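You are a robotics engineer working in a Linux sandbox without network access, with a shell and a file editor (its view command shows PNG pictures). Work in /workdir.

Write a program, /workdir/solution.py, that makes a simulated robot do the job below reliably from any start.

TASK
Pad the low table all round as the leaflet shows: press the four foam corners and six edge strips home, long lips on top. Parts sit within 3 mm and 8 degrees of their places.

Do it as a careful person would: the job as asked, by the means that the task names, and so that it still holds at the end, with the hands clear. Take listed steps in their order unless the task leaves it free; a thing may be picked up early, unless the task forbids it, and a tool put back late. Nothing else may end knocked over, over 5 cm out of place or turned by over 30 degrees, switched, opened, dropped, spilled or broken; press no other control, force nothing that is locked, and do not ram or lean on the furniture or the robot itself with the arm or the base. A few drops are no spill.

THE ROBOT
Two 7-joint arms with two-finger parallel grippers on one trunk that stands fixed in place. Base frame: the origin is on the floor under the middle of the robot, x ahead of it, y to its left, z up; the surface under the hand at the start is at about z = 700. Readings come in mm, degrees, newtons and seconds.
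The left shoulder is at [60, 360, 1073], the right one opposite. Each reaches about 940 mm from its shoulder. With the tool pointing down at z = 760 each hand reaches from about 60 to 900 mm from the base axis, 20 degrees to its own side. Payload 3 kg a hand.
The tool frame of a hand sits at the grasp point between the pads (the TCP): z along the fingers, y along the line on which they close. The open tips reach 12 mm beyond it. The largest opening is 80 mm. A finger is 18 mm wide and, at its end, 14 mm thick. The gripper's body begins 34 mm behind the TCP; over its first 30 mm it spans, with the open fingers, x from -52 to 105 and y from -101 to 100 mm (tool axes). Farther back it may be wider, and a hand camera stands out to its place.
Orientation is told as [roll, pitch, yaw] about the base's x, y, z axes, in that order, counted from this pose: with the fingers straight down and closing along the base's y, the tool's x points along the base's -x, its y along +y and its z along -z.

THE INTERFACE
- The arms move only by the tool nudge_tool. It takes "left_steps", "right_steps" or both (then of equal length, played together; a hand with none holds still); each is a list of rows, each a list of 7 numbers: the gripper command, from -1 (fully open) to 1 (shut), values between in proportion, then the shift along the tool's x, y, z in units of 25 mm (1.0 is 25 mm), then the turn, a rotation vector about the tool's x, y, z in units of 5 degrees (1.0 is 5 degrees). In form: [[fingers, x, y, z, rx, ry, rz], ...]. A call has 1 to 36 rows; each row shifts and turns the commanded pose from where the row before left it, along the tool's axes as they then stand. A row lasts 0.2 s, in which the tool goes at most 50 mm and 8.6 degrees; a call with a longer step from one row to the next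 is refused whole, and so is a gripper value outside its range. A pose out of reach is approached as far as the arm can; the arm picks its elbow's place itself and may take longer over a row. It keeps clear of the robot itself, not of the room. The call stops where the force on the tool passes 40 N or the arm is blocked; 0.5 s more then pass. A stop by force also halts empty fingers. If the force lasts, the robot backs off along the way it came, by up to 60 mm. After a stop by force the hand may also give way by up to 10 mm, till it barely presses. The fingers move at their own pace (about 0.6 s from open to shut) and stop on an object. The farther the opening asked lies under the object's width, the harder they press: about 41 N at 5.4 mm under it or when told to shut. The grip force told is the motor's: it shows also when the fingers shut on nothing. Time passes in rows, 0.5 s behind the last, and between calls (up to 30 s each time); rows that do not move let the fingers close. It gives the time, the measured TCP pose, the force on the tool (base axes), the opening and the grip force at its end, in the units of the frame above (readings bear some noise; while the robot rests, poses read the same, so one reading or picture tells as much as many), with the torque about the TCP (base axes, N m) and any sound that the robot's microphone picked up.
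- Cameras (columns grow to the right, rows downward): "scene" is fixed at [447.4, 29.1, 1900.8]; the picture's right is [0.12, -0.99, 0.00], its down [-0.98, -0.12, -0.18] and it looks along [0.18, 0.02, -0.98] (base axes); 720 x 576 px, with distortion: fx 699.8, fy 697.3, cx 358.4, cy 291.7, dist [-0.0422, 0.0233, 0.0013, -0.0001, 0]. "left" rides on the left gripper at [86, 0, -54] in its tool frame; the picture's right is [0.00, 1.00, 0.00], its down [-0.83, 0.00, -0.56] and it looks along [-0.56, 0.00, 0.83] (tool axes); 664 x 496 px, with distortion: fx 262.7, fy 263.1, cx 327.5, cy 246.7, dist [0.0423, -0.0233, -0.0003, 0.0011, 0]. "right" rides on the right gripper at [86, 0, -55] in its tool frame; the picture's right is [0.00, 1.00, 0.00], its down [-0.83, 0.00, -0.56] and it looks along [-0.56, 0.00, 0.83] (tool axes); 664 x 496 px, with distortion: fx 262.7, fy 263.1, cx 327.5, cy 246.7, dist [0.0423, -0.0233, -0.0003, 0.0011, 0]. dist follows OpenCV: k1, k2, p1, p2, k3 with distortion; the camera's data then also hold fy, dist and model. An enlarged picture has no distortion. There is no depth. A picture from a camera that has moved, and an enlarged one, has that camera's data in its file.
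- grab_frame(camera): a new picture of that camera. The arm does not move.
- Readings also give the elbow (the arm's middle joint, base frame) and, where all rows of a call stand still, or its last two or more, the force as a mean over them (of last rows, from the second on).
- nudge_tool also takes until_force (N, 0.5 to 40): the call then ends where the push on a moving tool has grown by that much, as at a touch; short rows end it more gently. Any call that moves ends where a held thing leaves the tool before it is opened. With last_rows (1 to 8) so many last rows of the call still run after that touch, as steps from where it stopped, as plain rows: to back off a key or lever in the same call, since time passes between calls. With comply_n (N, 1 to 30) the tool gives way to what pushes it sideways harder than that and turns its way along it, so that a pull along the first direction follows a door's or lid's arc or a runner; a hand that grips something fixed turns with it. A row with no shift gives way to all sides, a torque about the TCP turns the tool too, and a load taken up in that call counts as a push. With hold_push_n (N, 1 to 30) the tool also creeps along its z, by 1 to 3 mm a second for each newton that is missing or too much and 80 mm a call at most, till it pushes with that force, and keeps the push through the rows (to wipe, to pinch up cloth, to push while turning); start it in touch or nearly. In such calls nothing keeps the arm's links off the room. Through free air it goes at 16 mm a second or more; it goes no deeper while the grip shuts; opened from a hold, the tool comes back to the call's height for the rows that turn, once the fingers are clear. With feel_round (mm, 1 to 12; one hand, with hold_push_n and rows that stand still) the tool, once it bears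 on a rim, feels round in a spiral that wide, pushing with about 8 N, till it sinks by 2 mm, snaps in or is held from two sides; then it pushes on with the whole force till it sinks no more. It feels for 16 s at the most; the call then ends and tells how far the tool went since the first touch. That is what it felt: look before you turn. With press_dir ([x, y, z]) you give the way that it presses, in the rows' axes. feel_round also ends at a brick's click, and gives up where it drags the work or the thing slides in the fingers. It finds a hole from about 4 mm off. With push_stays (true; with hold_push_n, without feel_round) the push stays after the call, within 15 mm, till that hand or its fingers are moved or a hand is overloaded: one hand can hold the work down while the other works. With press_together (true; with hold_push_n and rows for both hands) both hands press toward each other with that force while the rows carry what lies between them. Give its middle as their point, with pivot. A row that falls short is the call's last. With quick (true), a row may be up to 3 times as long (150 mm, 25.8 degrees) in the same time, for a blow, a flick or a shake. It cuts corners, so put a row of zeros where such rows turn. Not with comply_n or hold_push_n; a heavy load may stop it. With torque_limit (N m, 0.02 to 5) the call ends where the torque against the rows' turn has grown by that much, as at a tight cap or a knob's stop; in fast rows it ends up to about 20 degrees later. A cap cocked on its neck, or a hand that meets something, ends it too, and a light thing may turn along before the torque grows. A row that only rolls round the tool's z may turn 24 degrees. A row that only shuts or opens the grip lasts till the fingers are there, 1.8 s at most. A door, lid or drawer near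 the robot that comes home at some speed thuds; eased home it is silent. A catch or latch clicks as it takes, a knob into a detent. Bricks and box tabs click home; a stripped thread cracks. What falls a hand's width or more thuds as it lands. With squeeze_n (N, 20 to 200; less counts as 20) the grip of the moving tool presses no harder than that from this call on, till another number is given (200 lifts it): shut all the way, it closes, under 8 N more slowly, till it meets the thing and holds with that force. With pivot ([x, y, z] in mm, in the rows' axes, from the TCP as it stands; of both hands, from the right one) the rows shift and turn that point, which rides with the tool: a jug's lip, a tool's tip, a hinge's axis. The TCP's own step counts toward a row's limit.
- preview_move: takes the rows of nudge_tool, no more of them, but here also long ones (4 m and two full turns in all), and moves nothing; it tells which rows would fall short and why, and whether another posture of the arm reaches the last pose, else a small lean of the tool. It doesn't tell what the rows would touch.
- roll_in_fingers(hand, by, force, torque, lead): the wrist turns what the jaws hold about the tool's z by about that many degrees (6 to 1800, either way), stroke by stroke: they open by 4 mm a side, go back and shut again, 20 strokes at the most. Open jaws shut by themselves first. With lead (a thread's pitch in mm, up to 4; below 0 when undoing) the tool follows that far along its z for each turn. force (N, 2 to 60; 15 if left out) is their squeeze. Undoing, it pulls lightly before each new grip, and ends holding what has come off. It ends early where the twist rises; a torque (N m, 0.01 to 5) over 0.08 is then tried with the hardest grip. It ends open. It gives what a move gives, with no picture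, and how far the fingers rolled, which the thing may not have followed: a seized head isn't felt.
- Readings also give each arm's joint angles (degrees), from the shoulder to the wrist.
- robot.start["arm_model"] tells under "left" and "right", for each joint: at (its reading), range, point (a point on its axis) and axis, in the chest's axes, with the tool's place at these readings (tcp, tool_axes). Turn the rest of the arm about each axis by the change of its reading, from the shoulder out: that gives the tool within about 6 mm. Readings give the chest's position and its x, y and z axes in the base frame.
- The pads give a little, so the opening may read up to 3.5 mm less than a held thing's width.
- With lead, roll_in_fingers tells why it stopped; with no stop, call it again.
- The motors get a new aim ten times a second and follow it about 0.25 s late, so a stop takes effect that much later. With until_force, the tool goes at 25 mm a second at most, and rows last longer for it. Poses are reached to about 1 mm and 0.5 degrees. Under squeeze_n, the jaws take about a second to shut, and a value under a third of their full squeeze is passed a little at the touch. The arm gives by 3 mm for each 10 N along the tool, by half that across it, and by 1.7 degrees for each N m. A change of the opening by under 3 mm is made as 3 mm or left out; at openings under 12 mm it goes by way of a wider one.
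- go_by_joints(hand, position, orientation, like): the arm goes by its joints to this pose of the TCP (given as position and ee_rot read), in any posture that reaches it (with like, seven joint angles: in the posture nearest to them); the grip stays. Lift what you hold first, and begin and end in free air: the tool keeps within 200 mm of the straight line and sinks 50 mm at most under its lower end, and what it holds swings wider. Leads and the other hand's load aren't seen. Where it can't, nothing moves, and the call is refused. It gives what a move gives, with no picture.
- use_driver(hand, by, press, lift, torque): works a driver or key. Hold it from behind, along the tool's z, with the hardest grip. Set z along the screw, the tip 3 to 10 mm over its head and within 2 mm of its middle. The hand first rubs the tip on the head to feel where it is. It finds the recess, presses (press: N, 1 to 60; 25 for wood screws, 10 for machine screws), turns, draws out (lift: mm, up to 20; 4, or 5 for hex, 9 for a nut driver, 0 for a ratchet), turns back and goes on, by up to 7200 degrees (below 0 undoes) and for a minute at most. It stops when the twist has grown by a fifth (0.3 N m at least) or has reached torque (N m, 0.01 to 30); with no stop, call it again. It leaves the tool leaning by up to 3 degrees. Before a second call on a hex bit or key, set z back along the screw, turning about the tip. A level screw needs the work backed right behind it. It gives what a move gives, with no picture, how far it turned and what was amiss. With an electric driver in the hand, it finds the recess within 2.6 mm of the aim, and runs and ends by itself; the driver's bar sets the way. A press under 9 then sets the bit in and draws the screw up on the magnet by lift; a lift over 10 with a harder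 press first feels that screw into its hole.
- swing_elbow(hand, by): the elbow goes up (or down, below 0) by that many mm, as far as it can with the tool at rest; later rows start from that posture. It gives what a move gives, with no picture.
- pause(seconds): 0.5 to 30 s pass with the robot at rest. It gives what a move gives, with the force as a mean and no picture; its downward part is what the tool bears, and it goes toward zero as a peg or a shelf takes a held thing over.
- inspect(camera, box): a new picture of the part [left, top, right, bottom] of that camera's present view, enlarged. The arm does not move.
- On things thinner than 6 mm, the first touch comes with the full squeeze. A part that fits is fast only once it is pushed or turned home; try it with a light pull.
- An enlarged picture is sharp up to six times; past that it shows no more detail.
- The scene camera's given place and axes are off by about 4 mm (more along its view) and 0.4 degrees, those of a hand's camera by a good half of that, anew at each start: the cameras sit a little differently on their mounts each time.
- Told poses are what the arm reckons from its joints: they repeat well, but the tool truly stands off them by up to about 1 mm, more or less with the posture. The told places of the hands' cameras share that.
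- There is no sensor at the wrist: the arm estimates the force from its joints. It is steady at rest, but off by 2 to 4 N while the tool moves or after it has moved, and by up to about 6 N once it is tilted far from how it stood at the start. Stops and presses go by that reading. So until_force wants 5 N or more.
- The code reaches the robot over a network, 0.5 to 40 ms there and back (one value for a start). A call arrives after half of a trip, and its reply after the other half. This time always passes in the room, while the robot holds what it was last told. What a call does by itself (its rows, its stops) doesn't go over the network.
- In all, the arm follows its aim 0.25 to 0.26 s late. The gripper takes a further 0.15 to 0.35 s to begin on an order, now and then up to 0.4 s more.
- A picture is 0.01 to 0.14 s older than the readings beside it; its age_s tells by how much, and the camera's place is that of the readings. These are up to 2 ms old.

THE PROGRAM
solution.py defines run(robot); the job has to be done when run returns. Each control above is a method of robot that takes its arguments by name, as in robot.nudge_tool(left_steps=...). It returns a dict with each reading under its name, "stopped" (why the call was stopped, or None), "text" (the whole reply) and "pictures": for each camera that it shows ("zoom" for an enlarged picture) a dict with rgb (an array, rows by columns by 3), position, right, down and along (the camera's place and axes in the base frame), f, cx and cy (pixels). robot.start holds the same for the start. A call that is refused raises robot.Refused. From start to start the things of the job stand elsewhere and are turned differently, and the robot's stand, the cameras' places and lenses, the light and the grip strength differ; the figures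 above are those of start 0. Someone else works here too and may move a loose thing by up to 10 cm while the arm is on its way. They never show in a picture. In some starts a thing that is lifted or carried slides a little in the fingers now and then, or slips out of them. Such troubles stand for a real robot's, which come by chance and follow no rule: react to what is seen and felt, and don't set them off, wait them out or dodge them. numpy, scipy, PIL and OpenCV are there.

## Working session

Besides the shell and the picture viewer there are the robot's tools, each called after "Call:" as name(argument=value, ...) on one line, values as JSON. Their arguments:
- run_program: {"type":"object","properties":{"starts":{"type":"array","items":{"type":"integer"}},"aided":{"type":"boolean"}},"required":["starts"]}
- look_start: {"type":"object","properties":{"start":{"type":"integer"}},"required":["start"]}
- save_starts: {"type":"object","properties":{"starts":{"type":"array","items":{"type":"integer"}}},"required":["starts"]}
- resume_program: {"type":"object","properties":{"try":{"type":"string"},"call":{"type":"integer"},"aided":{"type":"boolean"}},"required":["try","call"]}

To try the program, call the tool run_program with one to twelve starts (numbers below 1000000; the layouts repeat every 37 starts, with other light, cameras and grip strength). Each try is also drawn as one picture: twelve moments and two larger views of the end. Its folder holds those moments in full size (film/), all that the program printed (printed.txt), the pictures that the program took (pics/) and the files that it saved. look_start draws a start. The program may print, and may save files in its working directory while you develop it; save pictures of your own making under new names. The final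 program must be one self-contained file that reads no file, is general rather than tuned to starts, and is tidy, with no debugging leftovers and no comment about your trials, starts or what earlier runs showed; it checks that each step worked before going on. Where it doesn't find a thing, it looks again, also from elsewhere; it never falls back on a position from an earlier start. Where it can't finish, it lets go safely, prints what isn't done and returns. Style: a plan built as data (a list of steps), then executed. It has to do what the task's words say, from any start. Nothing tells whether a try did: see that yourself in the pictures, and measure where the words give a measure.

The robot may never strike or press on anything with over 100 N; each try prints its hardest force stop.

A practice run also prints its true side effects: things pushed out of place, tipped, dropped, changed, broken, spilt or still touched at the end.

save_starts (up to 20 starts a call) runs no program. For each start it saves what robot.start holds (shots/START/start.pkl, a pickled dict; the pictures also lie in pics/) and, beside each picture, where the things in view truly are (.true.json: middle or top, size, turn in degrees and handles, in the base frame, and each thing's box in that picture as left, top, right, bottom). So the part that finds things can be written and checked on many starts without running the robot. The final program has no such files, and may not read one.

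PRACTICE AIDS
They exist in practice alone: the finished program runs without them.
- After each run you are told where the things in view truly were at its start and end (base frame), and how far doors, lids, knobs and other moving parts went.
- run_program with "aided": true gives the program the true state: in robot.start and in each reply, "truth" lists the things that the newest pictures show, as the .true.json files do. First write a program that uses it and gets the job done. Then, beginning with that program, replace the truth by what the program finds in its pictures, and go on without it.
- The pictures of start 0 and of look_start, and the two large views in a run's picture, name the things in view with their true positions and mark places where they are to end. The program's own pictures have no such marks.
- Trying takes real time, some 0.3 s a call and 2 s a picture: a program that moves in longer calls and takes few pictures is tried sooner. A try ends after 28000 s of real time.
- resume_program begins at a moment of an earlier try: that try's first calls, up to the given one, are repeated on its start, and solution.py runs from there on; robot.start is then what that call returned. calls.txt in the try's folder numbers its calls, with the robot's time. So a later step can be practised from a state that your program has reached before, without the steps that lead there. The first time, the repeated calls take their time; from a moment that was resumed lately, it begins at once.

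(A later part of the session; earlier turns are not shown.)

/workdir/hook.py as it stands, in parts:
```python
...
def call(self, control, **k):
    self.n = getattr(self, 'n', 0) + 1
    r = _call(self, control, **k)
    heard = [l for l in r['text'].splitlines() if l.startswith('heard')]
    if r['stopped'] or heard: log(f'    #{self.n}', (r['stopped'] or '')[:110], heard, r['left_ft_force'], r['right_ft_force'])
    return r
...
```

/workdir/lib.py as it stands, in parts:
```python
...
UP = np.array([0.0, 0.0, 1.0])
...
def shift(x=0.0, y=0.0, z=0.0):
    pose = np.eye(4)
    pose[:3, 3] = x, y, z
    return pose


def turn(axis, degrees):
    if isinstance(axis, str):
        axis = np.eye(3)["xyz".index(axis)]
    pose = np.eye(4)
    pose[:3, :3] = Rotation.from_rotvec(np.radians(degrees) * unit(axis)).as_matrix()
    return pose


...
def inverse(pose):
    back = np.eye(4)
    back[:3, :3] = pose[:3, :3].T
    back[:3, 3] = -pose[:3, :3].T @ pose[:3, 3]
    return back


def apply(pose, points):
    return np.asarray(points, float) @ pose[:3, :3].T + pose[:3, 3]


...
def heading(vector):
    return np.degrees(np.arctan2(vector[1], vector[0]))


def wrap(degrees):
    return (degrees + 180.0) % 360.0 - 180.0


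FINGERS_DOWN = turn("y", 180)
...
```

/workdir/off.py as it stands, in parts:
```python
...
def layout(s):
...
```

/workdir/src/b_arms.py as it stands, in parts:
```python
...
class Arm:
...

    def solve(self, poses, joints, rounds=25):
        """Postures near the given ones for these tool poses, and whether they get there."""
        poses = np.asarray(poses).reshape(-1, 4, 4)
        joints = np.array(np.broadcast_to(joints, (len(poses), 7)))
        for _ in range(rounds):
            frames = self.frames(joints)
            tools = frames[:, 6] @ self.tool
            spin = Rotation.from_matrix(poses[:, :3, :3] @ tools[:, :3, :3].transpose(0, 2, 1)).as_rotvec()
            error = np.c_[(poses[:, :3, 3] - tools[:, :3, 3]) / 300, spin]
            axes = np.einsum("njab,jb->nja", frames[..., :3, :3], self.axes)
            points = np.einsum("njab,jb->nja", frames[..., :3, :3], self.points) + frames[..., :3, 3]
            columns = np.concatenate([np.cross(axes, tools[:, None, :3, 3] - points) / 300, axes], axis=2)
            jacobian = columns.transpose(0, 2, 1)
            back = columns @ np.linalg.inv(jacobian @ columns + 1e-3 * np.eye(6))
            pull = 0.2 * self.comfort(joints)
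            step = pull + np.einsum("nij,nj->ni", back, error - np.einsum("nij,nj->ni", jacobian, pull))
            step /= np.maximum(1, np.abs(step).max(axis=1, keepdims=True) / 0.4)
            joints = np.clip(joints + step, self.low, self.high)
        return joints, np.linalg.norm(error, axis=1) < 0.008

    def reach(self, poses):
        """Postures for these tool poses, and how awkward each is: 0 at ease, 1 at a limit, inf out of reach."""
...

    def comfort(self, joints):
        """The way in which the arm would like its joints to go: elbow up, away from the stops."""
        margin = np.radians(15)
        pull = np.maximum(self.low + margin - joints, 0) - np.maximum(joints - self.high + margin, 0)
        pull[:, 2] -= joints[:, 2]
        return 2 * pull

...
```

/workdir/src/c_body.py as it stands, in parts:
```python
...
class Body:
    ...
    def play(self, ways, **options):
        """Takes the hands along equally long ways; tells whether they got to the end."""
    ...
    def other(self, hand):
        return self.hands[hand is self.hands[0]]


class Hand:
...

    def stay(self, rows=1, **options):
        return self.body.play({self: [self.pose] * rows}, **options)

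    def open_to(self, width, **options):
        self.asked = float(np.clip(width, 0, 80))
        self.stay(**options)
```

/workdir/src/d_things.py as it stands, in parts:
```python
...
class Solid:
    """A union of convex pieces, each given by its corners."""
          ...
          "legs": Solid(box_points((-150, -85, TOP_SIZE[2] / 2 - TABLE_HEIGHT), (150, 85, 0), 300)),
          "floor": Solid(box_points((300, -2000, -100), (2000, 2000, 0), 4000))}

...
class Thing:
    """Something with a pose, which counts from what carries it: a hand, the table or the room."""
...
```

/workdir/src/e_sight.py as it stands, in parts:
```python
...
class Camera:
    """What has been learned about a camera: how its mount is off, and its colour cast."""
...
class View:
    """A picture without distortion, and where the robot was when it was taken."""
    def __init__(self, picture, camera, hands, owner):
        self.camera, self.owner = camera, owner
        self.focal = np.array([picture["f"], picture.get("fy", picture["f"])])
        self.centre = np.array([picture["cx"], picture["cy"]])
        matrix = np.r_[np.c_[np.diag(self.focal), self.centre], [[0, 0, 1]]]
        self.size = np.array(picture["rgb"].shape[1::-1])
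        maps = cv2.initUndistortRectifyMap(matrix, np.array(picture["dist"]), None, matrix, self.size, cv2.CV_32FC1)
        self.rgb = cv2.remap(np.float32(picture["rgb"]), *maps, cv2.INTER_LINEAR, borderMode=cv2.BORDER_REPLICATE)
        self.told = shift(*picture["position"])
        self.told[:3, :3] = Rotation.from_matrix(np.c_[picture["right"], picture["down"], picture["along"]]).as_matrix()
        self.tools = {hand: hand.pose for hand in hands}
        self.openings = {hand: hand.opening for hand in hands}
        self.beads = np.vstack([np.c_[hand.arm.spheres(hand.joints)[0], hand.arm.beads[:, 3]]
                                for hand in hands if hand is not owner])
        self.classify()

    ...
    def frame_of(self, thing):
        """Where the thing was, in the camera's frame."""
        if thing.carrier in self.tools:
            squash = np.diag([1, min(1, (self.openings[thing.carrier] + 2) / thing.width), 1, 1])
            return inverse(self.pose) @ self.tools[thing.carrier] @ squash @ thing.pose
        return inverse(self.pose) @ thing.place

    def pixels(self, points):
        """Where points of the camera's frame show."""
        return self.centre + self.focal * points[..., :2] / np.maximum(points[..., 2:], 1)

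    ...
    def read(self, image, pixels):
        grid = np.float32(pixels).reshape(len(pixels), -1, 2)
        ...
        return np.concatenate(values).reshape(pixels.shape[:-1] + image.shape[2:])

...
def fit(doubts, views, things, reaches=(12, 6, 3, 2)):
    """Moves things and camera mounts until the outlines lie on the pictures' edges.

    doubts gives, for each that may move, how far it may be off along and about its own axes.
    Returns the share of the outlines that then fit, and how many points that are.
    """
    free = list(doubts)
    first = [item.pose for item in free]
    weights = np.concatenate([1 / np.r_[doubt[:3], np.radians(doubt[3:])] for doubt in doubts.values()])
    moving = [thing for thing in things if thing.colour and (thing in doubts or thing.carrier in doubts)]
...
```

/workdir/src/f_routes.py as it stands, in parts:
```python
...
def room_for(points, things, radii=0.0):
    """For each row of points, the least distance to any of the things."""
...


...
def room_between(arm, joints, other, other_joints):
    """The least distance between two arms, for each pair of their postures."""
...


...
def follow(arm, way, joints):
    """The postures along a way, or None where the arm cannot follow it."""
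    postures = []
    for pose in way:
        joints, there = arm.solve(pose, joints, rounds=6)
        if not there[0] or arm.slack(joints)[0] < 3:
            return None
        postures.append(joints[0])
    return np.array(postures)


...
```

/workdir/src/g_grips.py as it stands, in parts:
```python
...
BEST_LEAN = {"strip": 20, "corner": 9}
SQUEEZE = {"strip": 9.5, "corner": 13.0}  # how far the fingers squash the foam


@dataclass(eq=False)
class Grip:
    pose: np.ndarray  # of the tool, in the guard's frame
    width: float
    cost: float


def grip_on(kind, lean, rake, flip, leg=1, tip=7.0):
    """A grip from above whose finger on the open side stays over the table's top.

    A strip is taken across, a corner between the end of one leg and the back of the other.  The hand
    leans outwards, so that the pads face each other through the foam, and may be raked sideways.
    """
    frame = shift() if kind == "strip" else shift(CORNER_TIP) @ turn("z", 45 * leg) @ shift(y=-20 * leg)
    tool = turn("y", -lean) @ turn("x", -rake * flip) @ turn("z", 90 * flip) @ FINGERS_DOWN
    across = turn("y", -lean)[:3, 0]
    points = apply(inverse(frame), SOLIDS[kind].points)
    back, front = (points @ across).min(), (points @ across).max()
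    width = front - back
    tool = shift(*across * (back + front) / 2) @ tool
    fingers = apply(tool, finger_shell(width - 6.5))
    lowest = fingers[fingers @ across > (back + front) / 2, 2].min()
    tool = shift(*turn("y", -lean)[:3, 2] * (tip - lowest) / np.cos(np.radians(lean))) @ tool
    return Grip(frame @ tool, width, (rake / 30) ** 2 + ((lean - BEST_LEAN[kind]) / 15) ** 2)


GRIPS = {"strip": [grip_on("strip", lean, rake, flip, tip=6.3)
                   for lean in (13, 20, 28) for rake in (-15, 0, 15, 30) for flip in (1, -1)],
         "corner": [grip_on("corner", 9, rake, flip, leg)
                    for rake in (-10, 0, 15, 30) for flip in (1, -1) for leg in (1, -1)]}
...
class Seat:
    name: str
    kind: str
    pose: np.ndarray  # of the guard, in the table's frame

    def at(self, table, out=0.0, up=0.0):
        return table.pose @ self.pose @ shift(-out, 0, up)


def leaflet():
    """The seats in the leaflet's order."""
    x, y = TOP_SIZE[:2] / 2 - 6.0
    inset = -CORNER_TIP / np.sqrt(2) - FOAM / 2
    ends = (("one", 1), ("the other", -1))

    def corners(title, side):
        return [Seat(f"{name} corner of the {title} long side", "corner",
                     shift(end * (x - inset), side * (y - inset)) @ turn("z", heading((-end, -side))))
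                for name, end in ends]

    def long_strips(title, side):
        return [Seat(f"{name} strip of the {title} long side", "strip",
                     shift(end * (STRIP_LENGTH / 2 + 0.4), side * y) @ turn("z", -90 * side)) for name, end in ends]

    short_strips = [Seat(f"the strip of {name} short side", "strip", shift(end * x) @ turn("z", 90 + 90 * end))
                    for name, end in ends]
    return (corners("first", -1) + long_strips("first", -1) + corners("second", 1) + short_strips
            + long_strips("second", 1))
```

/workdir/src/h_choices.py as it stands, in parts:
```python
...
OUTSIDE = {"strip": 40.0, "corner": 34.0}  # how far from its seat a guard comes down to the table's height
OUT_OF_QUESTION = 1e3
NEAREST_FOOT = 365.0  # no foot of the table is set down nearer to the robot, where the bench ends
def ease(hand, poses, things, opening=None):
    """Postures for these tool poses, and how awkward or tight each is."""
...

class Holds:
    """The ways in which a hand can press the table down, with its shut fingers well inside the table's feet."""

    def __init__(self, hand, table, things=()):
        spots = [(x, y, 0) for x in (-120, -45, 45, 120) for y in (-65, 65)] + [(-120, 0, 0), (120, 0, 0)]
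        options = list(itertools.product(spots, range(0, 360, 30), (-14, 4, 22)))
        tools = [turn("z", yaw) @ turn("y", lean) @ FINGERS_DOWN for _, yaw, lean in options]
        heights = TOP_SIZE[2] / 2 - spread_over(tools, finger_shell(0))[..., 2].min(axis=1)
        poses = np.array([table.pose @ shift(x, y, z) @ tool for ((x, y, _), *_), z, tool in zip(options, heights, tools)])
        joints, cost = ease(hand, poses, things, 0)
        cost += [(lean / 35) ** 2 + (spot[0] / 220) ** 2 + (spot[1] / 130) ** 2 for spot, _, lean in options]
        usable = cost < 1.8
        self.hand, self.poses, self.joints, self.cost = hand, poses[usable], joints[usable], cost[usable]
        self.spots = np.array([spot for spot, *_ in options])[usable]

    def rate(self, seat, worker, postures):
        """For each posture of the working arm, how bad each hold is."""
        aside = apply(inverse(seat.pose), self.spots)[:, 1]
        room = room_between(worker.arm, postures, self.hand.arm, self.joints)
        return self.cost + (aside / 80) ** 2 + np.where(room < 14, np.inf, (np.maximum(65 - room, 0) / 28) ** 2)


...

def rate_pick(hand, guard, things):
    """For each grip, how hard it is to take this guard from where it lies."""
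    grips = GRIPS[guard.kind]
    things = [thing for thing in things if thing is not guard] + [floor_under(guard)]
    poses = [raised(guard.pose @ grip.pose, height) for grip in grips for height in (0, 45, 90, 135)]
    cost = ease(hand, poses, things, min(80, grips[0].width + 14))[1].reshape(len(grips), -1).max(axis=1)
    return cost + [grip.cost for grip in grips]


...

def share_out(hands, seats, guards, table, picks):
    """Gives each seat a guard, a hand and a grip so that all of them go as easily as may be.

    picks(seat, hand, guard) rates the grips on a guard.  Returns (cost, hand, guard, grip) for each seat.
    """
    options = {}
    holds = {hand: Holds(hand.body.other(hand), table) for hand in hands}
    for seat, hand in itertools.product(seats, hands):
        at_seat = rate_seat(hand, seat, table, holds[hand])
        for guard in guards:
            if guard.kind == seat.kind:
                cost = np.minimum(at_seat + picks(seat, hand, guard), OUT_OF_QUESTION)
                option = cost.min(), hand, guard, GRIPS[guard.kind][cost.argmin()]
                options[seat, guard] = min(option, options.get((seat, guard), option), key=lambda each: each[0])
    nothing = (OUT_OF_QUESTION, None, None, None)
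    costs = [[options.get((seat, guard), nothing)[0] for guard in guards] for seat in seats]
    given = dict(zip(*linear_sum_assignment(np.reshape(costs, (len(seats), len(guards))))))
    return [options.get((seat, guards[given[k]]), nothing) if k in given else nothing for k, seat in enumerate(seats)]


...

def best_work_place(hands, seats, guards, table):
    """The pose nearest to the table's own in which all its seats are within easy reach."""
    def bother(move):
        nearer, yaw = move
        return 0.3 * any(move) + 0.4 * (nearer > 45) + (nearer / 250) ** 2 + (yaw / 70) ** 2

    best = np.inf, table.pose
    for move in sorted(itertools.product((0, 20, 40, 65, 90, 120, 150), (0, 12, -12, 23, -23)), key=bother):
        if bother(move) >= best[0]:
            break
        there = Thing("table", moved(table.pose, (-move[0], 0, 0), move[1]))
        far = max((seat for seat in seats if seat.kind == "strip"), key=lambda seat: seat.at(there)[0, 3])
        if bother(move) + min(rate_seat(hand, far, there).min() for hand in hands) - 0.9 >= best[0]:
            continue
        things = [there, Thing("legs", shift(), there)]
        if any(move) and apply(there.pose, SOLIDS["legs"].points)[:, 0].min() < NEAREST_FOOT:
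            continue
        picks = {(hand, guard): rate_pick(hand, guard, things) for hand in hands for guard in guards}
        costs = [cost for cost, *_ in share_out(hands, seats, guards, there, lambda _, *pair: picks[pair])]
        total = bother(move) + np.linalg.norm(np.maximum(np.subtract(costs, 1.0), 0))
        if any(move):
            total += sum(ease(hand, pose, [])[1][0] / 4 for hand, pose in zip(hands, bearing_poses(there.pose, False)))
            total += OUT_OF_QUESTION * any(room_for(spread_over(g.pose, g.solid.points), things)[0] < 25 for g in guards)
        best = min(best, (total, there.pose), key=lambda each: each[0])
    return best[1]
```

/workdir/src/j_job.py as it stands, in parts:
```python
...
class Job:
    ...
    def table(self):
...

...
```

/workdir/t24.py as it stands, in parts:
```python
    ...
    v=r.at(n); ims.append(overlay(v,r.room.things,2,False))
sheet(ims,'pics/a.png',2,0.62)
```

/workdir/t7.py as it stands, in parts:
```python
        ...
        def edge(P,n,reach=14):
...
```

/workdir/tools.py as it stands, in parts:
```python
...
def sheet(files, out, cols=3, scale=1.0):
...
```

```bash
cd /workdir; head -48 runs/025_start10/log.txt | cut -c1-190; sed -n 36,44p runs/025_start10/calls.txt | cut -c1-250; grep -A22 "#74 hold_table" runs/025_start11/log.txt | cut -c1-190; sed -n 80,86p runs/025_start11/calls.txt | cut -c1-250
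```

```text
#0 t=0 survey
  #4 fit table None ok 0.90 294 moved [-8.6  3.1  3.1 -0.1 -2.9  1.2] err [-2.4 -1.5  2.1] dyaw 0.0 tilt 2.9/3 
  #10 survey [ 0.  -0.7  0.2 -0.5  0.1  0.1] [-1.9 -1.2 -2.9 -0.1  0.1 -0.1] 10 [646.5 154.  849.3] err [0.3 0.8 2.2] dyaw -0.3 tilt 3.3/3
#10 t=21 bring_within_reach
  #14 fit table None ok 0.62 325 moved [-1.6 -1.1 -1.8 -0.2  0.   0.1] err [-1.3 -0.5  0.4] dyaw -0.1 tilt 3.2/3 
  #17 both [ 0.   7.7 -1.2] [ -4.4 -10.2  -0.1] err [-1.3 -0.5  0.4] dyaw -0.1 tilt 3.2/3
  #18 both [ 0.2  9.4 -5.2] [-3.8 -9.1 -6.4] err [ -2.9  -0.5 -26.6] dyaw -0.1 tilt 3.2/3
  #19 both [-0.7 11.8 -6.2] [  0.2 -11.3  -7.1] err [ 85.4   9.1 -33.5] dyaw -23.1 tilt 3.2/3
  #20 both [-1.7 -0.5 -1.8] [-0.9  0.8  0.5] err [-1.2 -1.4  2.3] dyaw -0.3 tilt 3.3/3
  #21 both [-0.1  2.1  0.9] [-1.5  0.  -0.5] err [-1.2 -1.4  2.3] dyaw -0.3 tilt 3.3/3
  #22 both [-1.7  1.3 -0.4] [-0.9 -0.2 -0.5] err [-1.2 -1.4  2.3] dyaw -0.3 tilt 3.3/3
  #24 fit table None ok 0.71 435 moved [ 0.7  0.6 -2.2 -0.5  0.  -0.1] err [-0.5 -1.4  0. ] dyaw -0.3 tilt 3.3/3 
#24 t=80 pad one corner of the first long side
  #24 choose left [669.  551.6 728.1] grip 0
  #26 fit corner None ok 0.98 94 moved [ 0.8  4.3  4.3  0.1  0.  -0.3] err [0.1 0.4 0.5] dyaw -0.5 tilt 0.4/90 
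  #28 fit table None ok 0.89 178 moved [-0.2  0.5 -0.2  0.2  0.2  0.1] err [-0.8 -0.7 -0.1] dyaw -0.3 tilt 3.1/3 
    #30 stopped in row 13 (right hand): the force on the tool changed by as much as was asked; the commanded pose now  [] [-1.9, 1.0, 1.3] [-1.3, 2.0, 0.5]
  #31 hold_table [-8.6 -5.7 27.9] [-120.8    0.3   19.9]
  #34 fit corner None ok 0.96 216 moved [-0.  -0.   0.3  0.1  0.5  0.2] err [0.1 0.4 0.8] dyaw -0.3 tilt 0.5/90 
    #42 stopped in row 3 (left hand): the held thing left the tool; the commanded pose is now the measured one [] [-1.6, 0.5, 0.9] [-8.2, -5.5, 27.3]
  TROUBLE in pad stopped in row 3 (left hand): the held thing left the tool; the commanded pose is now the measured one
#42 t=108 recover
#47 t=113 search
  #51 fit table None ok 0.95 309 moved [ 1.   1.3  2.2  0.3 -0.4 -0.2] err [0.7 0.9 2.1] dyaw -0.5 tilt 3.5/3 
#51 t=123 pad one corner of the first long side
  #51 choose left [664.2 551.2 729.5] grip 0
  #53 fit corner None ok 0.99 96 moved [ 1.   4.1  3.3 -0.  -0.1 -0.2] err [-0.1  0.3  0.9] dyaw -0.7 tilt 0.3/90 
  #55 fit table None ok 0.94 180 moved [-1.1 -1.6 -2.1 -0.2  0.4  0.2] err [-0.9 -0.9  0. ] dyaw -0.3 tilt 3.1/3 
    #57 stopped in row 12 (right hand): the force on the tool changed by as much as was asked; the commanded pose now  [] [-3.1, 2.6, 1.3] [-1.1, 0.7, -0.1]
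  #58 hold_table [-7.  -7.1 27.6] [-119.6   -0.3   19.8]
  #61 fit corner None ok 0.96 214 moved [ 0.1  0.  -0.2  0.3  0.5  0.2] err [-0.   0.3  0.7] dyaw -0.5 tilt 0.7/90 
    #67 stopped in row 1 (left hand): the held thing left the tool; the commanded pose is now the measured one [] [-2.6, 2.3, 2.6] [-7.3, -6.8, 27.2]
    #70 stopped in row 3 (left hand): the held thing left the tool; the commanded pose is now the measured one [] [0.5, 0.6, 1.2] [-6.2, -5.9, 26.2]
  TROUBLE in pad stopped in row 3 (left hand): the held thing left the tool; the commanded pose is now the measured one
#70 t=157 recover
#75 t=162 search
  #79 fit table None ok 0.97 321 moved [ 1.5  1.5  1.6  0.1 -0.3 -0.3] err [-0.   1.   1.7] dyaw -0.5 tilt 3.4/3 
#79 t=171 pad one corner of the first long side
  #79 choose left [670.5 456.  729.1] grip 0
  #81 fit corner None ok 0.97 96 moved [ 0.7  3.1  3.8  0.2 -0.2 -0.4] err [-0.2  0.6  0.9] dyaw -0.4 tilt 0.3/90 
  #83 fit table None ok 0.95 211 moved [ 1.9 -0.9 -0.4 -0.3  0.1  0.3] err [ 1.7 -0.2  1.2] dyaw -0.3 tilt 3.3/3 
    #85 stopped in row 16 (right hand): the force on the tool changed by as much as was asked; the commanded pose now  [] [-2.0, -0.3, 0.4] [-0.8, 2.1, 0.5]
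  #86 hold_table [-6.1 -4.4 27.3] [-45.2 -65.6  19.2]
  #89 fit corner None ok 0.97 222 moved [-0.   0.1 -0.2  0.4  0.4  0.2] err [-0.2  0.7  0.7] dyaw -0.2 tilt 0.5/90 
  #98 hold_table [-6.  -4.6 27.2] [-45.1 -65.6  19.2]
  #100 fit corner left ok 0.82 83 moved [-1.  -0.3  1.4  1.5  0.8  1.2] err [-0.2  0.7  0.4] dyaw 0.7 tilt 3.3/88 open 55.8 4.2N
  #100 fit table None ok 0.99 136 moved [-2.   3.5  0.7 -1.2 -0.1  0.1] err [-0.2  1.8  2. ] dyaw -0.1 tilt 3.7/3 
  #102 fit corner left ok 0.86 90 moved [-0.   1.8 -0.6 -0.8  0.2 -0.8] err [-1.2  1.5  0.4] dyaw 0.4 tilt 4.0/88 open 55.8 4.5N
36 101.5 s nudge_tool
37 102.2 s nudge_tool
38 102.9 s nudge_tool
39 103.6 s nudge_tool
40 105.2 s nudge_tool
41 107.2 s pause
42 108.0 s nudge_tool
43 109.5 s nudge_tool
44 110.4 s nudge_tool
  #74 hold_table [-6.8  1.3 27. ] [48.7 64.9 19.7]
  #77 fit corner None ok 0.90 176 moved [ 0.5 -0.5  0.6  0.5  0.3  0.1] err [-0.8 -0.5  0.3] dyaw -0.1 tilt 0.8/90 
    #84 stopped in row 6 (right hand): the held thing left the tool; the commanded pose is now the measured one ['heard: thud'] [-8.6, 2.2, 28.1] [0.2, -0.1, -1.1]
  TROUBLE in pad stopped in row 6 (right hand): the held thing left the tool; the commanded pose is now the measured one
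#84 t=142 recover
#89 t=147 search
  #93 fit table None ok 0.89 341 moved [ 0.6 -0.3  0.6  0.3  0.1 -0.1] err [0.4 0.4 0.7] dyaw 0.4 tilt 3.3/3 
#93 t=155 pad the other corner of the first long side
  #93 choose right [ 559.9 -253.6  732. ] grip 6
  #95 fit corner None ok 0.98 79 moved [-0.7  0.5 -0.2  0.3  0.1  0.3] err [-1.1  1.1 -0.2] dyaw -0.6 tilt 0.2/90 
  #97 fit table None ok 0.93 207 moved [ 0.1  0.6  0.5 -0.4 -0.   0. ] err [0.5 0.5 1.2] dyaw 0.4 tilt 3.4/3 
    #99 stopped in row 13 (left hand): the force on the tool changed by as much as was asked; the commanded pose now l [] [-1.1, -0.5, 0.4] [-1.2, 0.0, -3.2]
  #100 hold_table [-8.9  7.  27.6] [-45.   64.9  17.9]
  #103 fit corner None ok 0.95 185 moved [ 0.7 -0.4  0.2  0.6  0.2  0.2] err [-0.4  0.6 -0.1] dyaw -0.5 tilt 0.8/90 
  #110 hold_table [-4.9  4.5 25. ] [-44.3  64.2  17.9]
  #112 fit corner right ok 0.97 97 moved [ 2.3 -3.4 -0.1 -0.6 -0.5 -0. ] err [ 1.7 -3.2 -1. ] dyaw -0.5 tilt 4.2/93 open 56.0 4.0N
  #112 fit table None ok 0.95 231 moved [-0.7 -0.1 -0.2  0.1 -0.  -0.1] err [-0.2  0.5  1. ] dyaw 0.4 tilt 3.4/3 
  #114 fit corner right ok 0.98 98 moved [ 0.4  0.5 -0.2 -0.2  0.6 -0.4] err [ 2.3 -2.8 -0.8] dyaw -0.1 tilt 3.4/92 open 56.0 3.6N
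  #114 fit table None ok 0.92 308 moved [ 0.3  0.1  0.4  0.2 -0.1  0. ] err [0.2 0.8 1.4] dyaw 0.4 tilt 3.5/3 
  #120 fit corner right ok 1.00 105 moved [-0.9  0.6  1.1  0.4  1.  -0.3] err [ 1.2 -1.8 -0.4] dyaw -1.0 tilt 2.9/93 open 66.8 34.8N
  #120 fit table None ok 0.88 350 moved [ 0.4  0.1  0.4  0.2 -0.1  0. ] err [0.3 0.8 1.4] dyaw 0.4 tilt 3.5/3 
  #124 fit corner right ok 0.91 95 moved [0.1 0.5 0.1 0.  0.2 0.2] err [ 1.4 -1.2  0.3] dyaw -0.5 tilt 3.5/94 open 66.8 35.2N
  #124 fit table None ok 0.84 393 moved [ 0.4  0.1  0.4  0.2 -0.1  0. ] err [0.3 0.8 1.4] dyaw 0.4 tilt 3.5/3 
80 135.6 s nudge_tool
81 137.6 s pause
82 139.0 s nudge_tool
83 140.1 s nudge_tool
84 141.7 s nudge_tool
85 143.0 s nudge_tool
86 143.9 s nudge_tool
```

```bash
cd /workdir; cat t19.py; cat t10.py; grep -n "corner" x1.py x2.py | head -20
```

```text
from off import *
import sys
def truth(r,n,name,p):
    c=[t for t in r.R[n]['reading']['truth'] if name in t['name'] and 'size' in t]
    return min(c,key=lambda t:np.linalg.norm(np.array(t['centre'])-p))
for run in ('runs/023_start22','runs/023_start36'):
    r=Rec(run); N=sorted(r.R); seqs=[]; cur=[]
    for n in N:
        if any(c in('left','right') for _,_,c,_ in r.R[n]['things']): cur.append(n)
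        elif cur: seqs.append((cur,n)); cur=[]
    print(run,[ (n,np.round(truth(r,n,'table',0)['centre'],1),truth(r,n,'table',0)['tilt']) for n in N[4::9] if any('table' in t['name'] for t in r.R[n]['reading']['truth'])])
    for variant,doubt in (('loose',(10,10,5,3,3,5)),('mid',(4,4,1.5,.5,.5,1.5)),('tight',(3,3,.5,.15,.15,1)),('vt',(2,2,.2,.05,.05,.5))):
        T=None
        for seq,after in seqs:
            if len(seq)<5: continue
            r.at(after); seated=[g for g in r.room.guards if g.carrier is r.room.table]
            r.at(seq[0]); g=r.held(); seat=min([s for s in leaflet() if s.kind==g.kind],key=lambda s:np.linalg.norm(s.at(r.room.table)[:3,3]-g.place[:3,3]))
            if T is None: T=r.room.table.pose
            views=[r.view(n) for n in seq]; r.at(seq[-1]); table=r.room.table; table.pose=T
            sh=fit({table:doubt},views,r.room.things,(12,6,3,2))
            S=seat.at(table); t=truth(r,after,g.kind,S[:3,3]); g=r.held(); tg=truth(r,seq[-1],g.kind,g.place[:3,3])
            tt=truth(r,after,'table',0)
            print(variant,seq[0],g.kind,'%.2f'%sh[0],'seat err',(S[:3,3]-t['centre'])@S[:3,:3],'guard err',(g.place[:3,3]-tg['centre'])@S[:3,:3],'table',(apply(table.pose,(0,0,-67.2))-tt['centre'])@table.pose[:3,:3],'tilt %.1f'%np.degrees(np.arccos(table.pose[2,2])))
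            T=table.pose
from off import *
import time,lib
np.set_printoptions(precision=1)
_fit=lib.fit; SH=[]
def f2(*a,**k):
    r=_fit(*a,**k); SH.append(round(r[0],2)); return r
lib.fit=f2
for s in (0,2,12,28,30,33):
    S,b,cams=views_of(f'runs/018_start{s}',s)
    T=[t for sh in S for t in sh['reading']['truth']]; T=list({(t['name'],tuple(t['centre'])):t for t in T}.values())
    A=[sh['view'] for sh in S if sh['tag']=='A']
    for v in A: v.learn_cast()
    for sh in S: sh['view'].classify()
    t0=time.time(); room=Room(b); print(s,room.find_table(A),[(c.cast*100).round() for c in cams.values()][:2])
    for sh in S:
        if sh['tag']=='F0': align_camera(sh['view'])
    V=[sh['view'] for sh in S if sh['tag'] in('A','F0')]
    fit({room.table:[30,30,30,8,8,8],cams['left']:[.3]*6,cams['right']:[.3]*6},V,room.things)
    _id=room.identify
    def id2(kind,pose,views):
        SH.clear(); g=_id(kind,pose,views); t=g and near(T,kind,g.pose[:3,3])
        print('   ',kind,pose[:3,3],SH,g and show6(inverse(true_part(t))@g.pose)); return g
    room.identify=id2
    room.find_guards(V); print(round(time.time()-t0,1),'s')
x2.py:17:    hand=job.hands[0]; guard=min(job.loose,key=lambda g:np.linalg.norm(g.pose[:2,3]-hand.pose[:2,3])+99*(g.kind!='corner'))
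x2.py:20:        if not trial(job,hand,guard,GRIPS['corner'][4],dz,sq): break
```

```bash
cd /workdir; cat > t25.py <<'E'
from off import *
ims=[]
for s in (1,14,30,33,2,24):
    t,G,b=layout(s); st=b.robot.start
    v=View(st['pictures']['scene'],Camera(),b.hands,None)
    X=np.stack(np.meshgrid(np.arange(1250,300,-2.),np.arange(750,-650,-2.),indexing='ij'),-1)
    P=np.dstack([X,np.full(X.shape[:2],715.)]); px=v.pixels(apply(inverse(v.pose),P))
    im=np.uint8(np.clip(cv2.remap(v.rgb,np.float32(px),None,cv2.INTER_LINEAR),0,255))[:,:,::-1].copy()
    for x in range(400,1250,100): cv2.line(im,(0,(1250-x)//2),(700,(1250-x)//2),(0,255,0),1); cv2.putText(im,str(x),(0,(1250-x)//2-2),0,.45,(0,255,255))
    for y in range(-600,750,200): cv2.line(im,((750-y)//2,0),((750-y)//2,475),(0,160,0),1); cv2.putText(im,str(y),((750-y)//2,470),0,.45,(0,255,255))
    cv2.putText(im,str(s),(60,30),0,1,(0,0,255),2); ims.append(im)
sheet(ims,'pics/a.png',2,1)
E
python3 t25.py
```

```text
(no output)
```

View /workdir/pics/a.png

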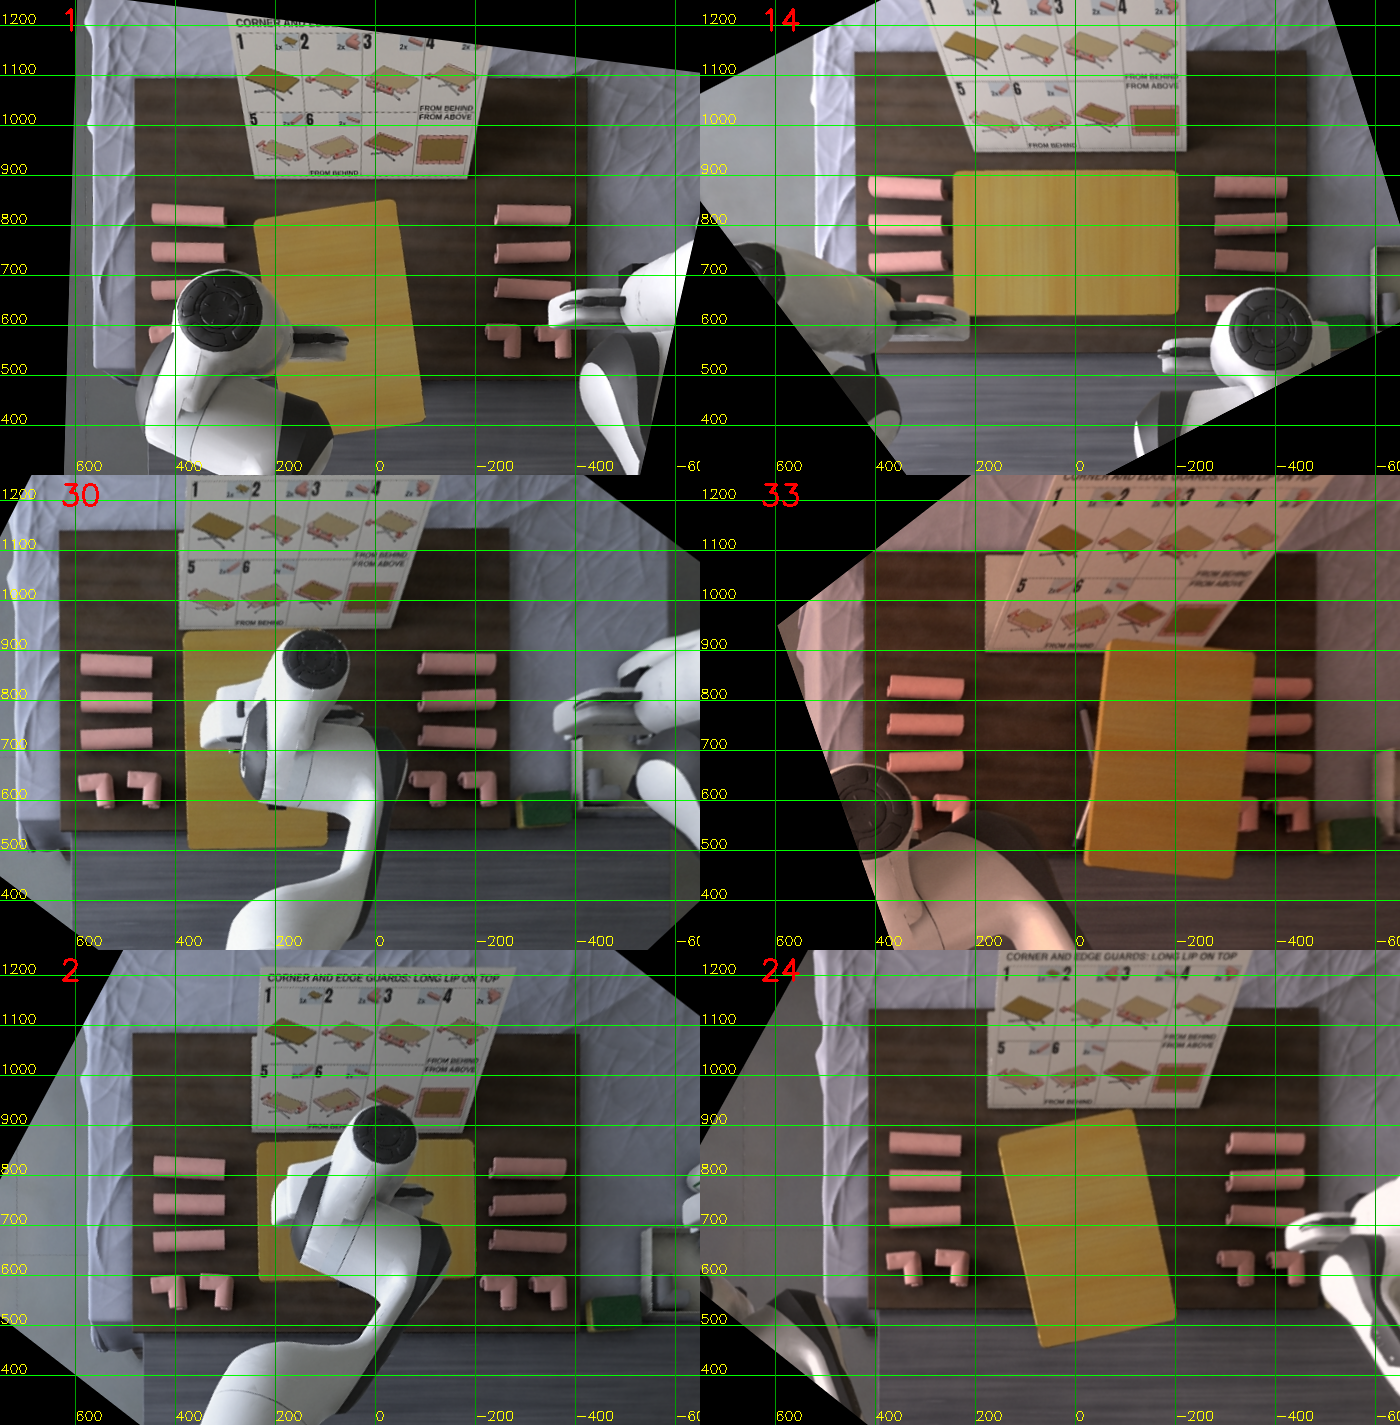

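```bash
cd /workdir; cp -r src src_025; python3 - <<'E'
import re
def sub(f,a,b,n=1):
    s=open(f).read(); assert a in s,(f,a); open(f,'w').write(s.replace(a,b,n))
# arms: the pull towards a high elbow only when a posture is sought afresh
f='src/b_arms.py'
sub(f,'def solve(self, poses, joints, rounds=25):','def solve(self, poses, joints, rounds=25, elbow_up=1.0):')
sub(f,'pull = 0.2 * self.comfort(joints)','pull = 0.2 * self.comfort(joints, elbow_up)')
sub(f,'def comfort(self, joints):','def comfort(self, joints, elbow_up):')
sub(f,'pull[:, 2] -= joints[:, 2]','pull[:, 2] -= elbow_up * joints[:, 2]')
sub('src/f_routes.py','arm.solve(pose, joints, rounds=6)','arm.solve(pose, joints, rounds=6, elbow_up=0)')
f='src/c_body.py'
sub(f,'''    def stay(self, rows=1, **options):
        return self.body.play({self: [self.pose] * rows}, **options)

    def open_to(self, width, **options):
        self.asked = float(np.clip(width, 0, 80))
        self.stay(**options)
''','''    def go_by_joints(self, pose, joints):
        angles = Rotation.from_matrix((pose @ inverse(FINGERS_DOWN))[:3, :3]).as_euler("xyz", degrees=True)
        return not self.body.call("go_by_joints", hand=self.name, position=pose[:3, 3].tolist(),
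                                  orientation=angles.tolist(), like=np.degrees(joints).tolist())["stopped"]

    def open_to(self, width):
        self.asked = float(np.clip(width, 0, 80))
        self.body.play({self: [self.pose]})
''')
f='src/d_things.py'
sub(f,'''          "floor":''','''          "leaflet": Solid([(x, y, z) for x, z in ((0, 0), (300, 0), (170, 260)) for y in (-220, 220)]),
          "floor":''')
f='src/e_sight.py'
sub(f,'''        self.openings = {hand: hand.opening for hand in hands}
''','''        self.openings = {hand: hand.opening for hand in hands}
        self.widths = {hand: hand.opening + 2 + 0.1 * hand.read("gripper_force") for hand in hands}
''')
sub(f,'min(1, (self.openings[thing.carrier] + 2) / thing.width)','min(1, self.widths[thing.carrier] / thing.width)')
f='src/g_grips.py'
sub(f,'''SQUEEZE = {"strip": 9.5, "corner": 13.0}  # how far the fingers squash the foam
''','''# How far the fingers squash the foam to carry a guard, and while they let it find its way onto the edge.
FIRM_SQUEEZE = {"strip": 9.5, "corner": 13.0}
LIGHT_SQUEEZE = {"strip": 6.2, "corner": 7.0}
''')
sub(f,'''    return Grip(frame @ tool, width, (rake / 30) ** 2 + ((lean - BEST_LEAN[kind]) / 15) ** 2)''',
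'''    poorly_seen = flip != leg if kind == "corner" else 0.5 * (rake > 0)
    return Grip(frame @ tool, width, (rake / 30) ** 2 + ((lean - BEST_LEAN[kind]) / 15) ** 2 + poorly_seen)''')
sub(f,'''    pose: np.ndarray  # of the guard, in the table's frame

''','''    pose: np.ndarray  # of the guard, in the table's frame
    blocks: list = None

''')
sub(f,'''def leaflet():''','''def blocks_for(seat, padding):
    """Ways to set open fingers just behind the edge or the corner across from a seat, in the table's frame."""
    things = [Thing("table", shift()), *(Thing(each.kind, each.pose) for each in padding)]
    if seat.kind == "corner":
        across, opening, sideways = turn("z", 180) @ seat.pose, 30, [0]
    else:
        across = seat.pose @ shift(-2 * seat.pose[:3, 3] @ seat.pose[:3, 0]) @ turn("z", 180)
        opening, sideways = 50, (0, -18, 18, -40, 40)
    fingers = np.array([list(itertools.product((-9, 9), side * (opening / 2 + np.array([0, 14])), range(-20, 13)))
                        for side in (1, -1)])
    blocks = []
    for aside, lean, yaw in itertools.product(sideways, range(-24, 37, 12), (0, 180)):
        pose = across @ shift(-60, aside, -2) @ turn("y", -lean) @ turn("z", yaw) @ FINGERS_DOWN
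        for _ in range(8):
            room = room_for(apply(pose, fingers), things) - 1.2
            pose = shift(*room.min() * across[:3, 0]) @ pose
        if room.max() < 1:
            blocks.append(Block(pose, -across[:3, 0], opening, (lean / 30) ** 2 + (aside / 45) ** 2))
    return blocks


def leaflet():''')
sub(f,'''@dataclass(eq=False)
class Seat:''','''@dataclass(eq=False)
class Block:
    pose: np.ndarray  # of the tool, in the table's frame
    outward: np.ndarray
    opening: float
    cost: float

    def at(self, table, out=0.0, up=0.0):
        return table.pose @ shift(*out * self.outward + up * UP) @ self.pose


@dataclass(eq=False)
class Seat:''')
sub(f,'''    return (corners("first", -1) + long_strips("first", -1) + corners("second", 1) + short_strips
            + long_strips("second", 1))
''','''    seats = (corners("first", -1) + long_strips("first", -1) + corners("second", 1) + short_strips
             + long_strips("second", 1))
    for number, seat in enumerate(seats):
        seat.blocks = blocks_for(seat, seats[:number])
    return seats
''')
f='src/h_choices.py'
s=open(f).read()
a=s.index('class Holds:'); b=s.index('def rate_pick')
s=s[:a]+'''def rate_blocks(worker, postures, seat, things):
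    """For each posture of the working arm, how hard it is for the other hand to take up each of the seat's blocks."""
    hand = worker.body.other(worker)
    joints, cost = ease(hand, [block.at(things[0], *stop) for stop in ((0, 0), (8, HOVER)) for block in seat.blocks], things)
    usable = np.tile(np.isfinite(cost).reshape(2, -1).all(axis=0), 2)
    room = np.zeros((len(postures), len(cost)))
    if usable.any():
        room[:, usable] = room_between(worker.arm, postures, hand.arm, joints[usable])
    cost = cost + np.where(room < 14, np.inf, (np.maximum(65 - room, 0) / 28) ** 2)
    return cost.reshape(len(postures), 2, -1).max(axis=1) + [block.cost for block in seat.blocks]


def rate_seat(hand, seat, things, blocked=True):
    """For each grip, how hard it is to bring a guard to this seat; the table comes first among the things."""
    stops = [seat.at(things[0], *stop) for stop in ((0, 0), (OUTSIDE[seat.kind], 0), (OUTSIDE[seat.kind], HOVER))]
    joints, cost = ease(hand, [stop @ grip.pose for stop in stops for grip in GRIPS[seat.kind]], things)
    cost = cost.reshape(len(stops), -1).max(axis=0)
    usable = np.flatnonzero(np.isfinite(cost))
    if blocked and len(usable):
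        postures = joints.reshape(len(stops), -1, 7)[::2, usable].reshape(-1, 7)
        cost[usable] += rate_blocks(hand, postures, seat, things).reshape(2, len(usable), -1).max(axis=0).min(axis=1) / 2
    return cost


'''+s[b:]
s=s.replace('''OUT_OF_QUESTION = 1e3''','''HOVER = 80.0
OUT_OF_QUESTION = 1e3''')
s=s.replace('def share_out(hands, seats, guards, table, picks):','def share_out(hands, seats, guards, things, picks):')
s=s.replace('''    holds = {hand: Holds(hand.body.other(hand), table) for hand in hands}
''','')
s=s.replace('rate_seat(hand, seat, table, holds[hand])','rate_seat(hand, seat, things)')
s=s.replace('def best_work_place(hands, seats, guards, table):','def best_work_place(hands, seats, guards, table, fixtures):')
s=s.replace('''        if bother(move) + min(rate_seat(hand, far, there).min() for hand in hands) - 0.9 >= best[0]:
            continue
        things = [there, Thing("legs", shift(), there)]
''','''        things = [there, Thing("legs", shift(), there), *fixtures]
        if bother(move) + min(rate_seat(hand, far, things, blocked=False).min() for hand in hands) - 0.9 >= best[0]:
            continue
''')
s=s.replace('share_out(hands, seats, guards, there, lambda','share_out(hands, seats, guards, things, lambda')
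open(f,'w').write(s)
E
cat > t12.py <<'E'
from off import *
import time,sys
seats=leaflet(); print([len(s.blocks) for s in seats])
for s in map(int,sys.argv[1:]):
    tb,G,b=layout(s); t0=time.time(); p0=tb.pose
    F=[Thing('leaflet',shift(G[4].pose[0,3]+80,G[0].pose[1,3]-335,715))]
    tb.pose=best_work_place(b.hands,seats,G,tb,F); t1=time.time()
    out=[]
    for k,seat in enumerate(seats):
        T=[tb,Thing('legs',shift(),tb)]+F+[Thing(x.kind,x.pose,tb) for x in seats[:k]]
        P={(h,g):rate_pick(h,g,T) for h in b.hands for g in G}; Pn={(h,g):rate_pick(h,g,T+G) for h in b.hands for g in G if g.kind==seat.kind}
        c,h,g,grip=share_out(b.hands,seats[k:],G,T,lambda se,h,g:(Pn if se is seat else P)[h,g])[0]
        if c>100: out.append('FAIL'); break
        G.remove(g)
        work=[seat.at(tb,o,u)@grip.pose for o,u in((0,0),(40,0),(40,80))]
        ch=rate_blocks(h,h.arm.reach(work)[0],seat,T).max(0).min()
        out.append(f'{h.name[0]}{GRIPS[seat.kind].index(grip)}:{c:.1f}/{ch:.1f}')
    print(s,p0[:2,3],round(heading(p0[:,0])),'move',round((tb.pose-p0)[0,3]),round(wrap(heading(tb.pose[:,0])-heading(p0[:,0]))),' '.join(out),round(t1-t0),round(time.time()-t1),flush=True)
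E
./mk.sh hook.py; export OMP_NUM_THREADS=1 OPENBLAS_NUM_THREADS=1; (timeout 500 python3 t12.py 0 2 4 6 8 10 > /tmp/a.txt 2>&1 &  timeout 500 python3 t12.py 14 22 30 33 5 25 > /tmp/b.txt 2>&1; wait); cat /tmp/a.txt /tmp/b.txt
```

```text
[12, 12, 60, 60, 12, 12, 36, 60, 60, 60]
0 [609.  77.] -1 move -40 12 r3:0.7/0.6 r4:0.4/0.0 r2:0.3/0.0 r2:0.4/0.1 l4:0.1/0.2 l3:1.5/0.9 l7:2.2/0.0 r10:0.2/0.2 l10:0.0/0.0 l10:0.3/0.0 16 11
2 [678.  41.] 91 move -150 0 l0:0.5/0.3 r8:0.8/0.5 l2:0.6/1.2 r3:0.7/0.5 l3:0.8/0.0 r4:0.7/0.0 l3:0.8/0.0 r2:0.4/0.0 r8:0.5/0.2 l12:1.3/0.2 14 11
4 [546.  28.] 170 move 0 -12 l3:0.7/0.0 l0:0.3/0.2 l10:0.1/0.0 l10:0.0/0.0 r7:0.5/0.4 r7:0.3/0.7 l13:1.8/0.0 r3:1.6/0.5 r8:0.5/0.0 r10:0.0/0.0 10 11
6 [560. -14.] 4 move -20 -23 r7:0.2/0.4 r3:0.6/0.2 r11:0.1/0.0 r10:0.6/0.0 l0:0.6/0.7 l3:0.5/0.0 r3:0.9/0.3 l3:1.0/0.0 l10:0.3/0.0 l10:0.3/0.2 13 11
8 [607. -32.] 94 move -40 -23 l4:0.3/0.4 r2:1.3/0.0 r3:1.4/0.1 r5:1.2/0.2 l4:0.1/0.0 r0:1.3/0.0 l2:0.4/0.1 r13:0.8/0.0 l3:0.7/0.6 l13:0.9/0.2 19 10
10 [650. 153.] -8 move -120 0 r7:0.6/1.3 r8:0.8/0.0 r10:0.0/0.0 r10:0.2/0.2 l4:0.0/0.0 l13:3.0/0.0 l5:2.7/3.3 r21:2.9/0.1 l10:0.0/0.0 l18:1.7/0.0 11 9
[12, 12, 60, 60, 12, 12, 36, 60, 60, 60]
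14 [710. -20.] -90 move -150 -23 r3:0.8/0.0 l4:0.1/0.0 l9:0.6/0.2 l3:0.7/0.4 r6:1.0/0.0 l0:0.8/0.8 r13:0.9/0.0 l10:0.3/0.2 r3:0.5/0.0 r3:0.9/0.0 14 10
22 [547.  56.] 18 move 0 0 r3:0.6/0.5 r4:0.5/0.0 r11:0.5/0.0 r11:0.4/0.2 l4:0.2/0.4 l0:1.2/0.7 l2:0.8/0.1 r10:0.5/0.0 l10:0.1/0.0 l11:0.6/0.0 1 10
30 [669. 262.] -179 move -120 23 r14:5.5/4.6 l4:0.0/0.0 l9:1.2/0.0 l4:1.2/0.5 r8:0.3/0.0 FAIL 16 8
33 [629. -70.] 174 move -90 -12 l3:0.3/0.0 l0:0.7/0.7 l10:0.5/0.3 l10:0.3/0.0 r3:1.4/0.7 r6:1.2/0.4 l11:0.4/0.0 FAIL 16 10
5 [660.  80.] -90 move -90 12 r6:1.1/0.0 l3:0.9/0.0 r2:0.5/0.4 r10:0.2/0.4 r7:0.4/0.8 l4:0.1/0.0 r13:0.9/0.0 l3:0.5/0.0 l2:1.4/0.2 l4:1.4/1.1 11 9
25 [661.  76.] 150 move -90 -23 l4:0.0/0.0 r3:1.3/0.6 l2:0.2/0.0 l10:0.2/0.0 l0:1.3/0.8 r6:1.0/0.0 l12:1.3/0.0 r3:0.8/0.5 r8:0.4/0.1 r13:0.8/0.0 19 9
```

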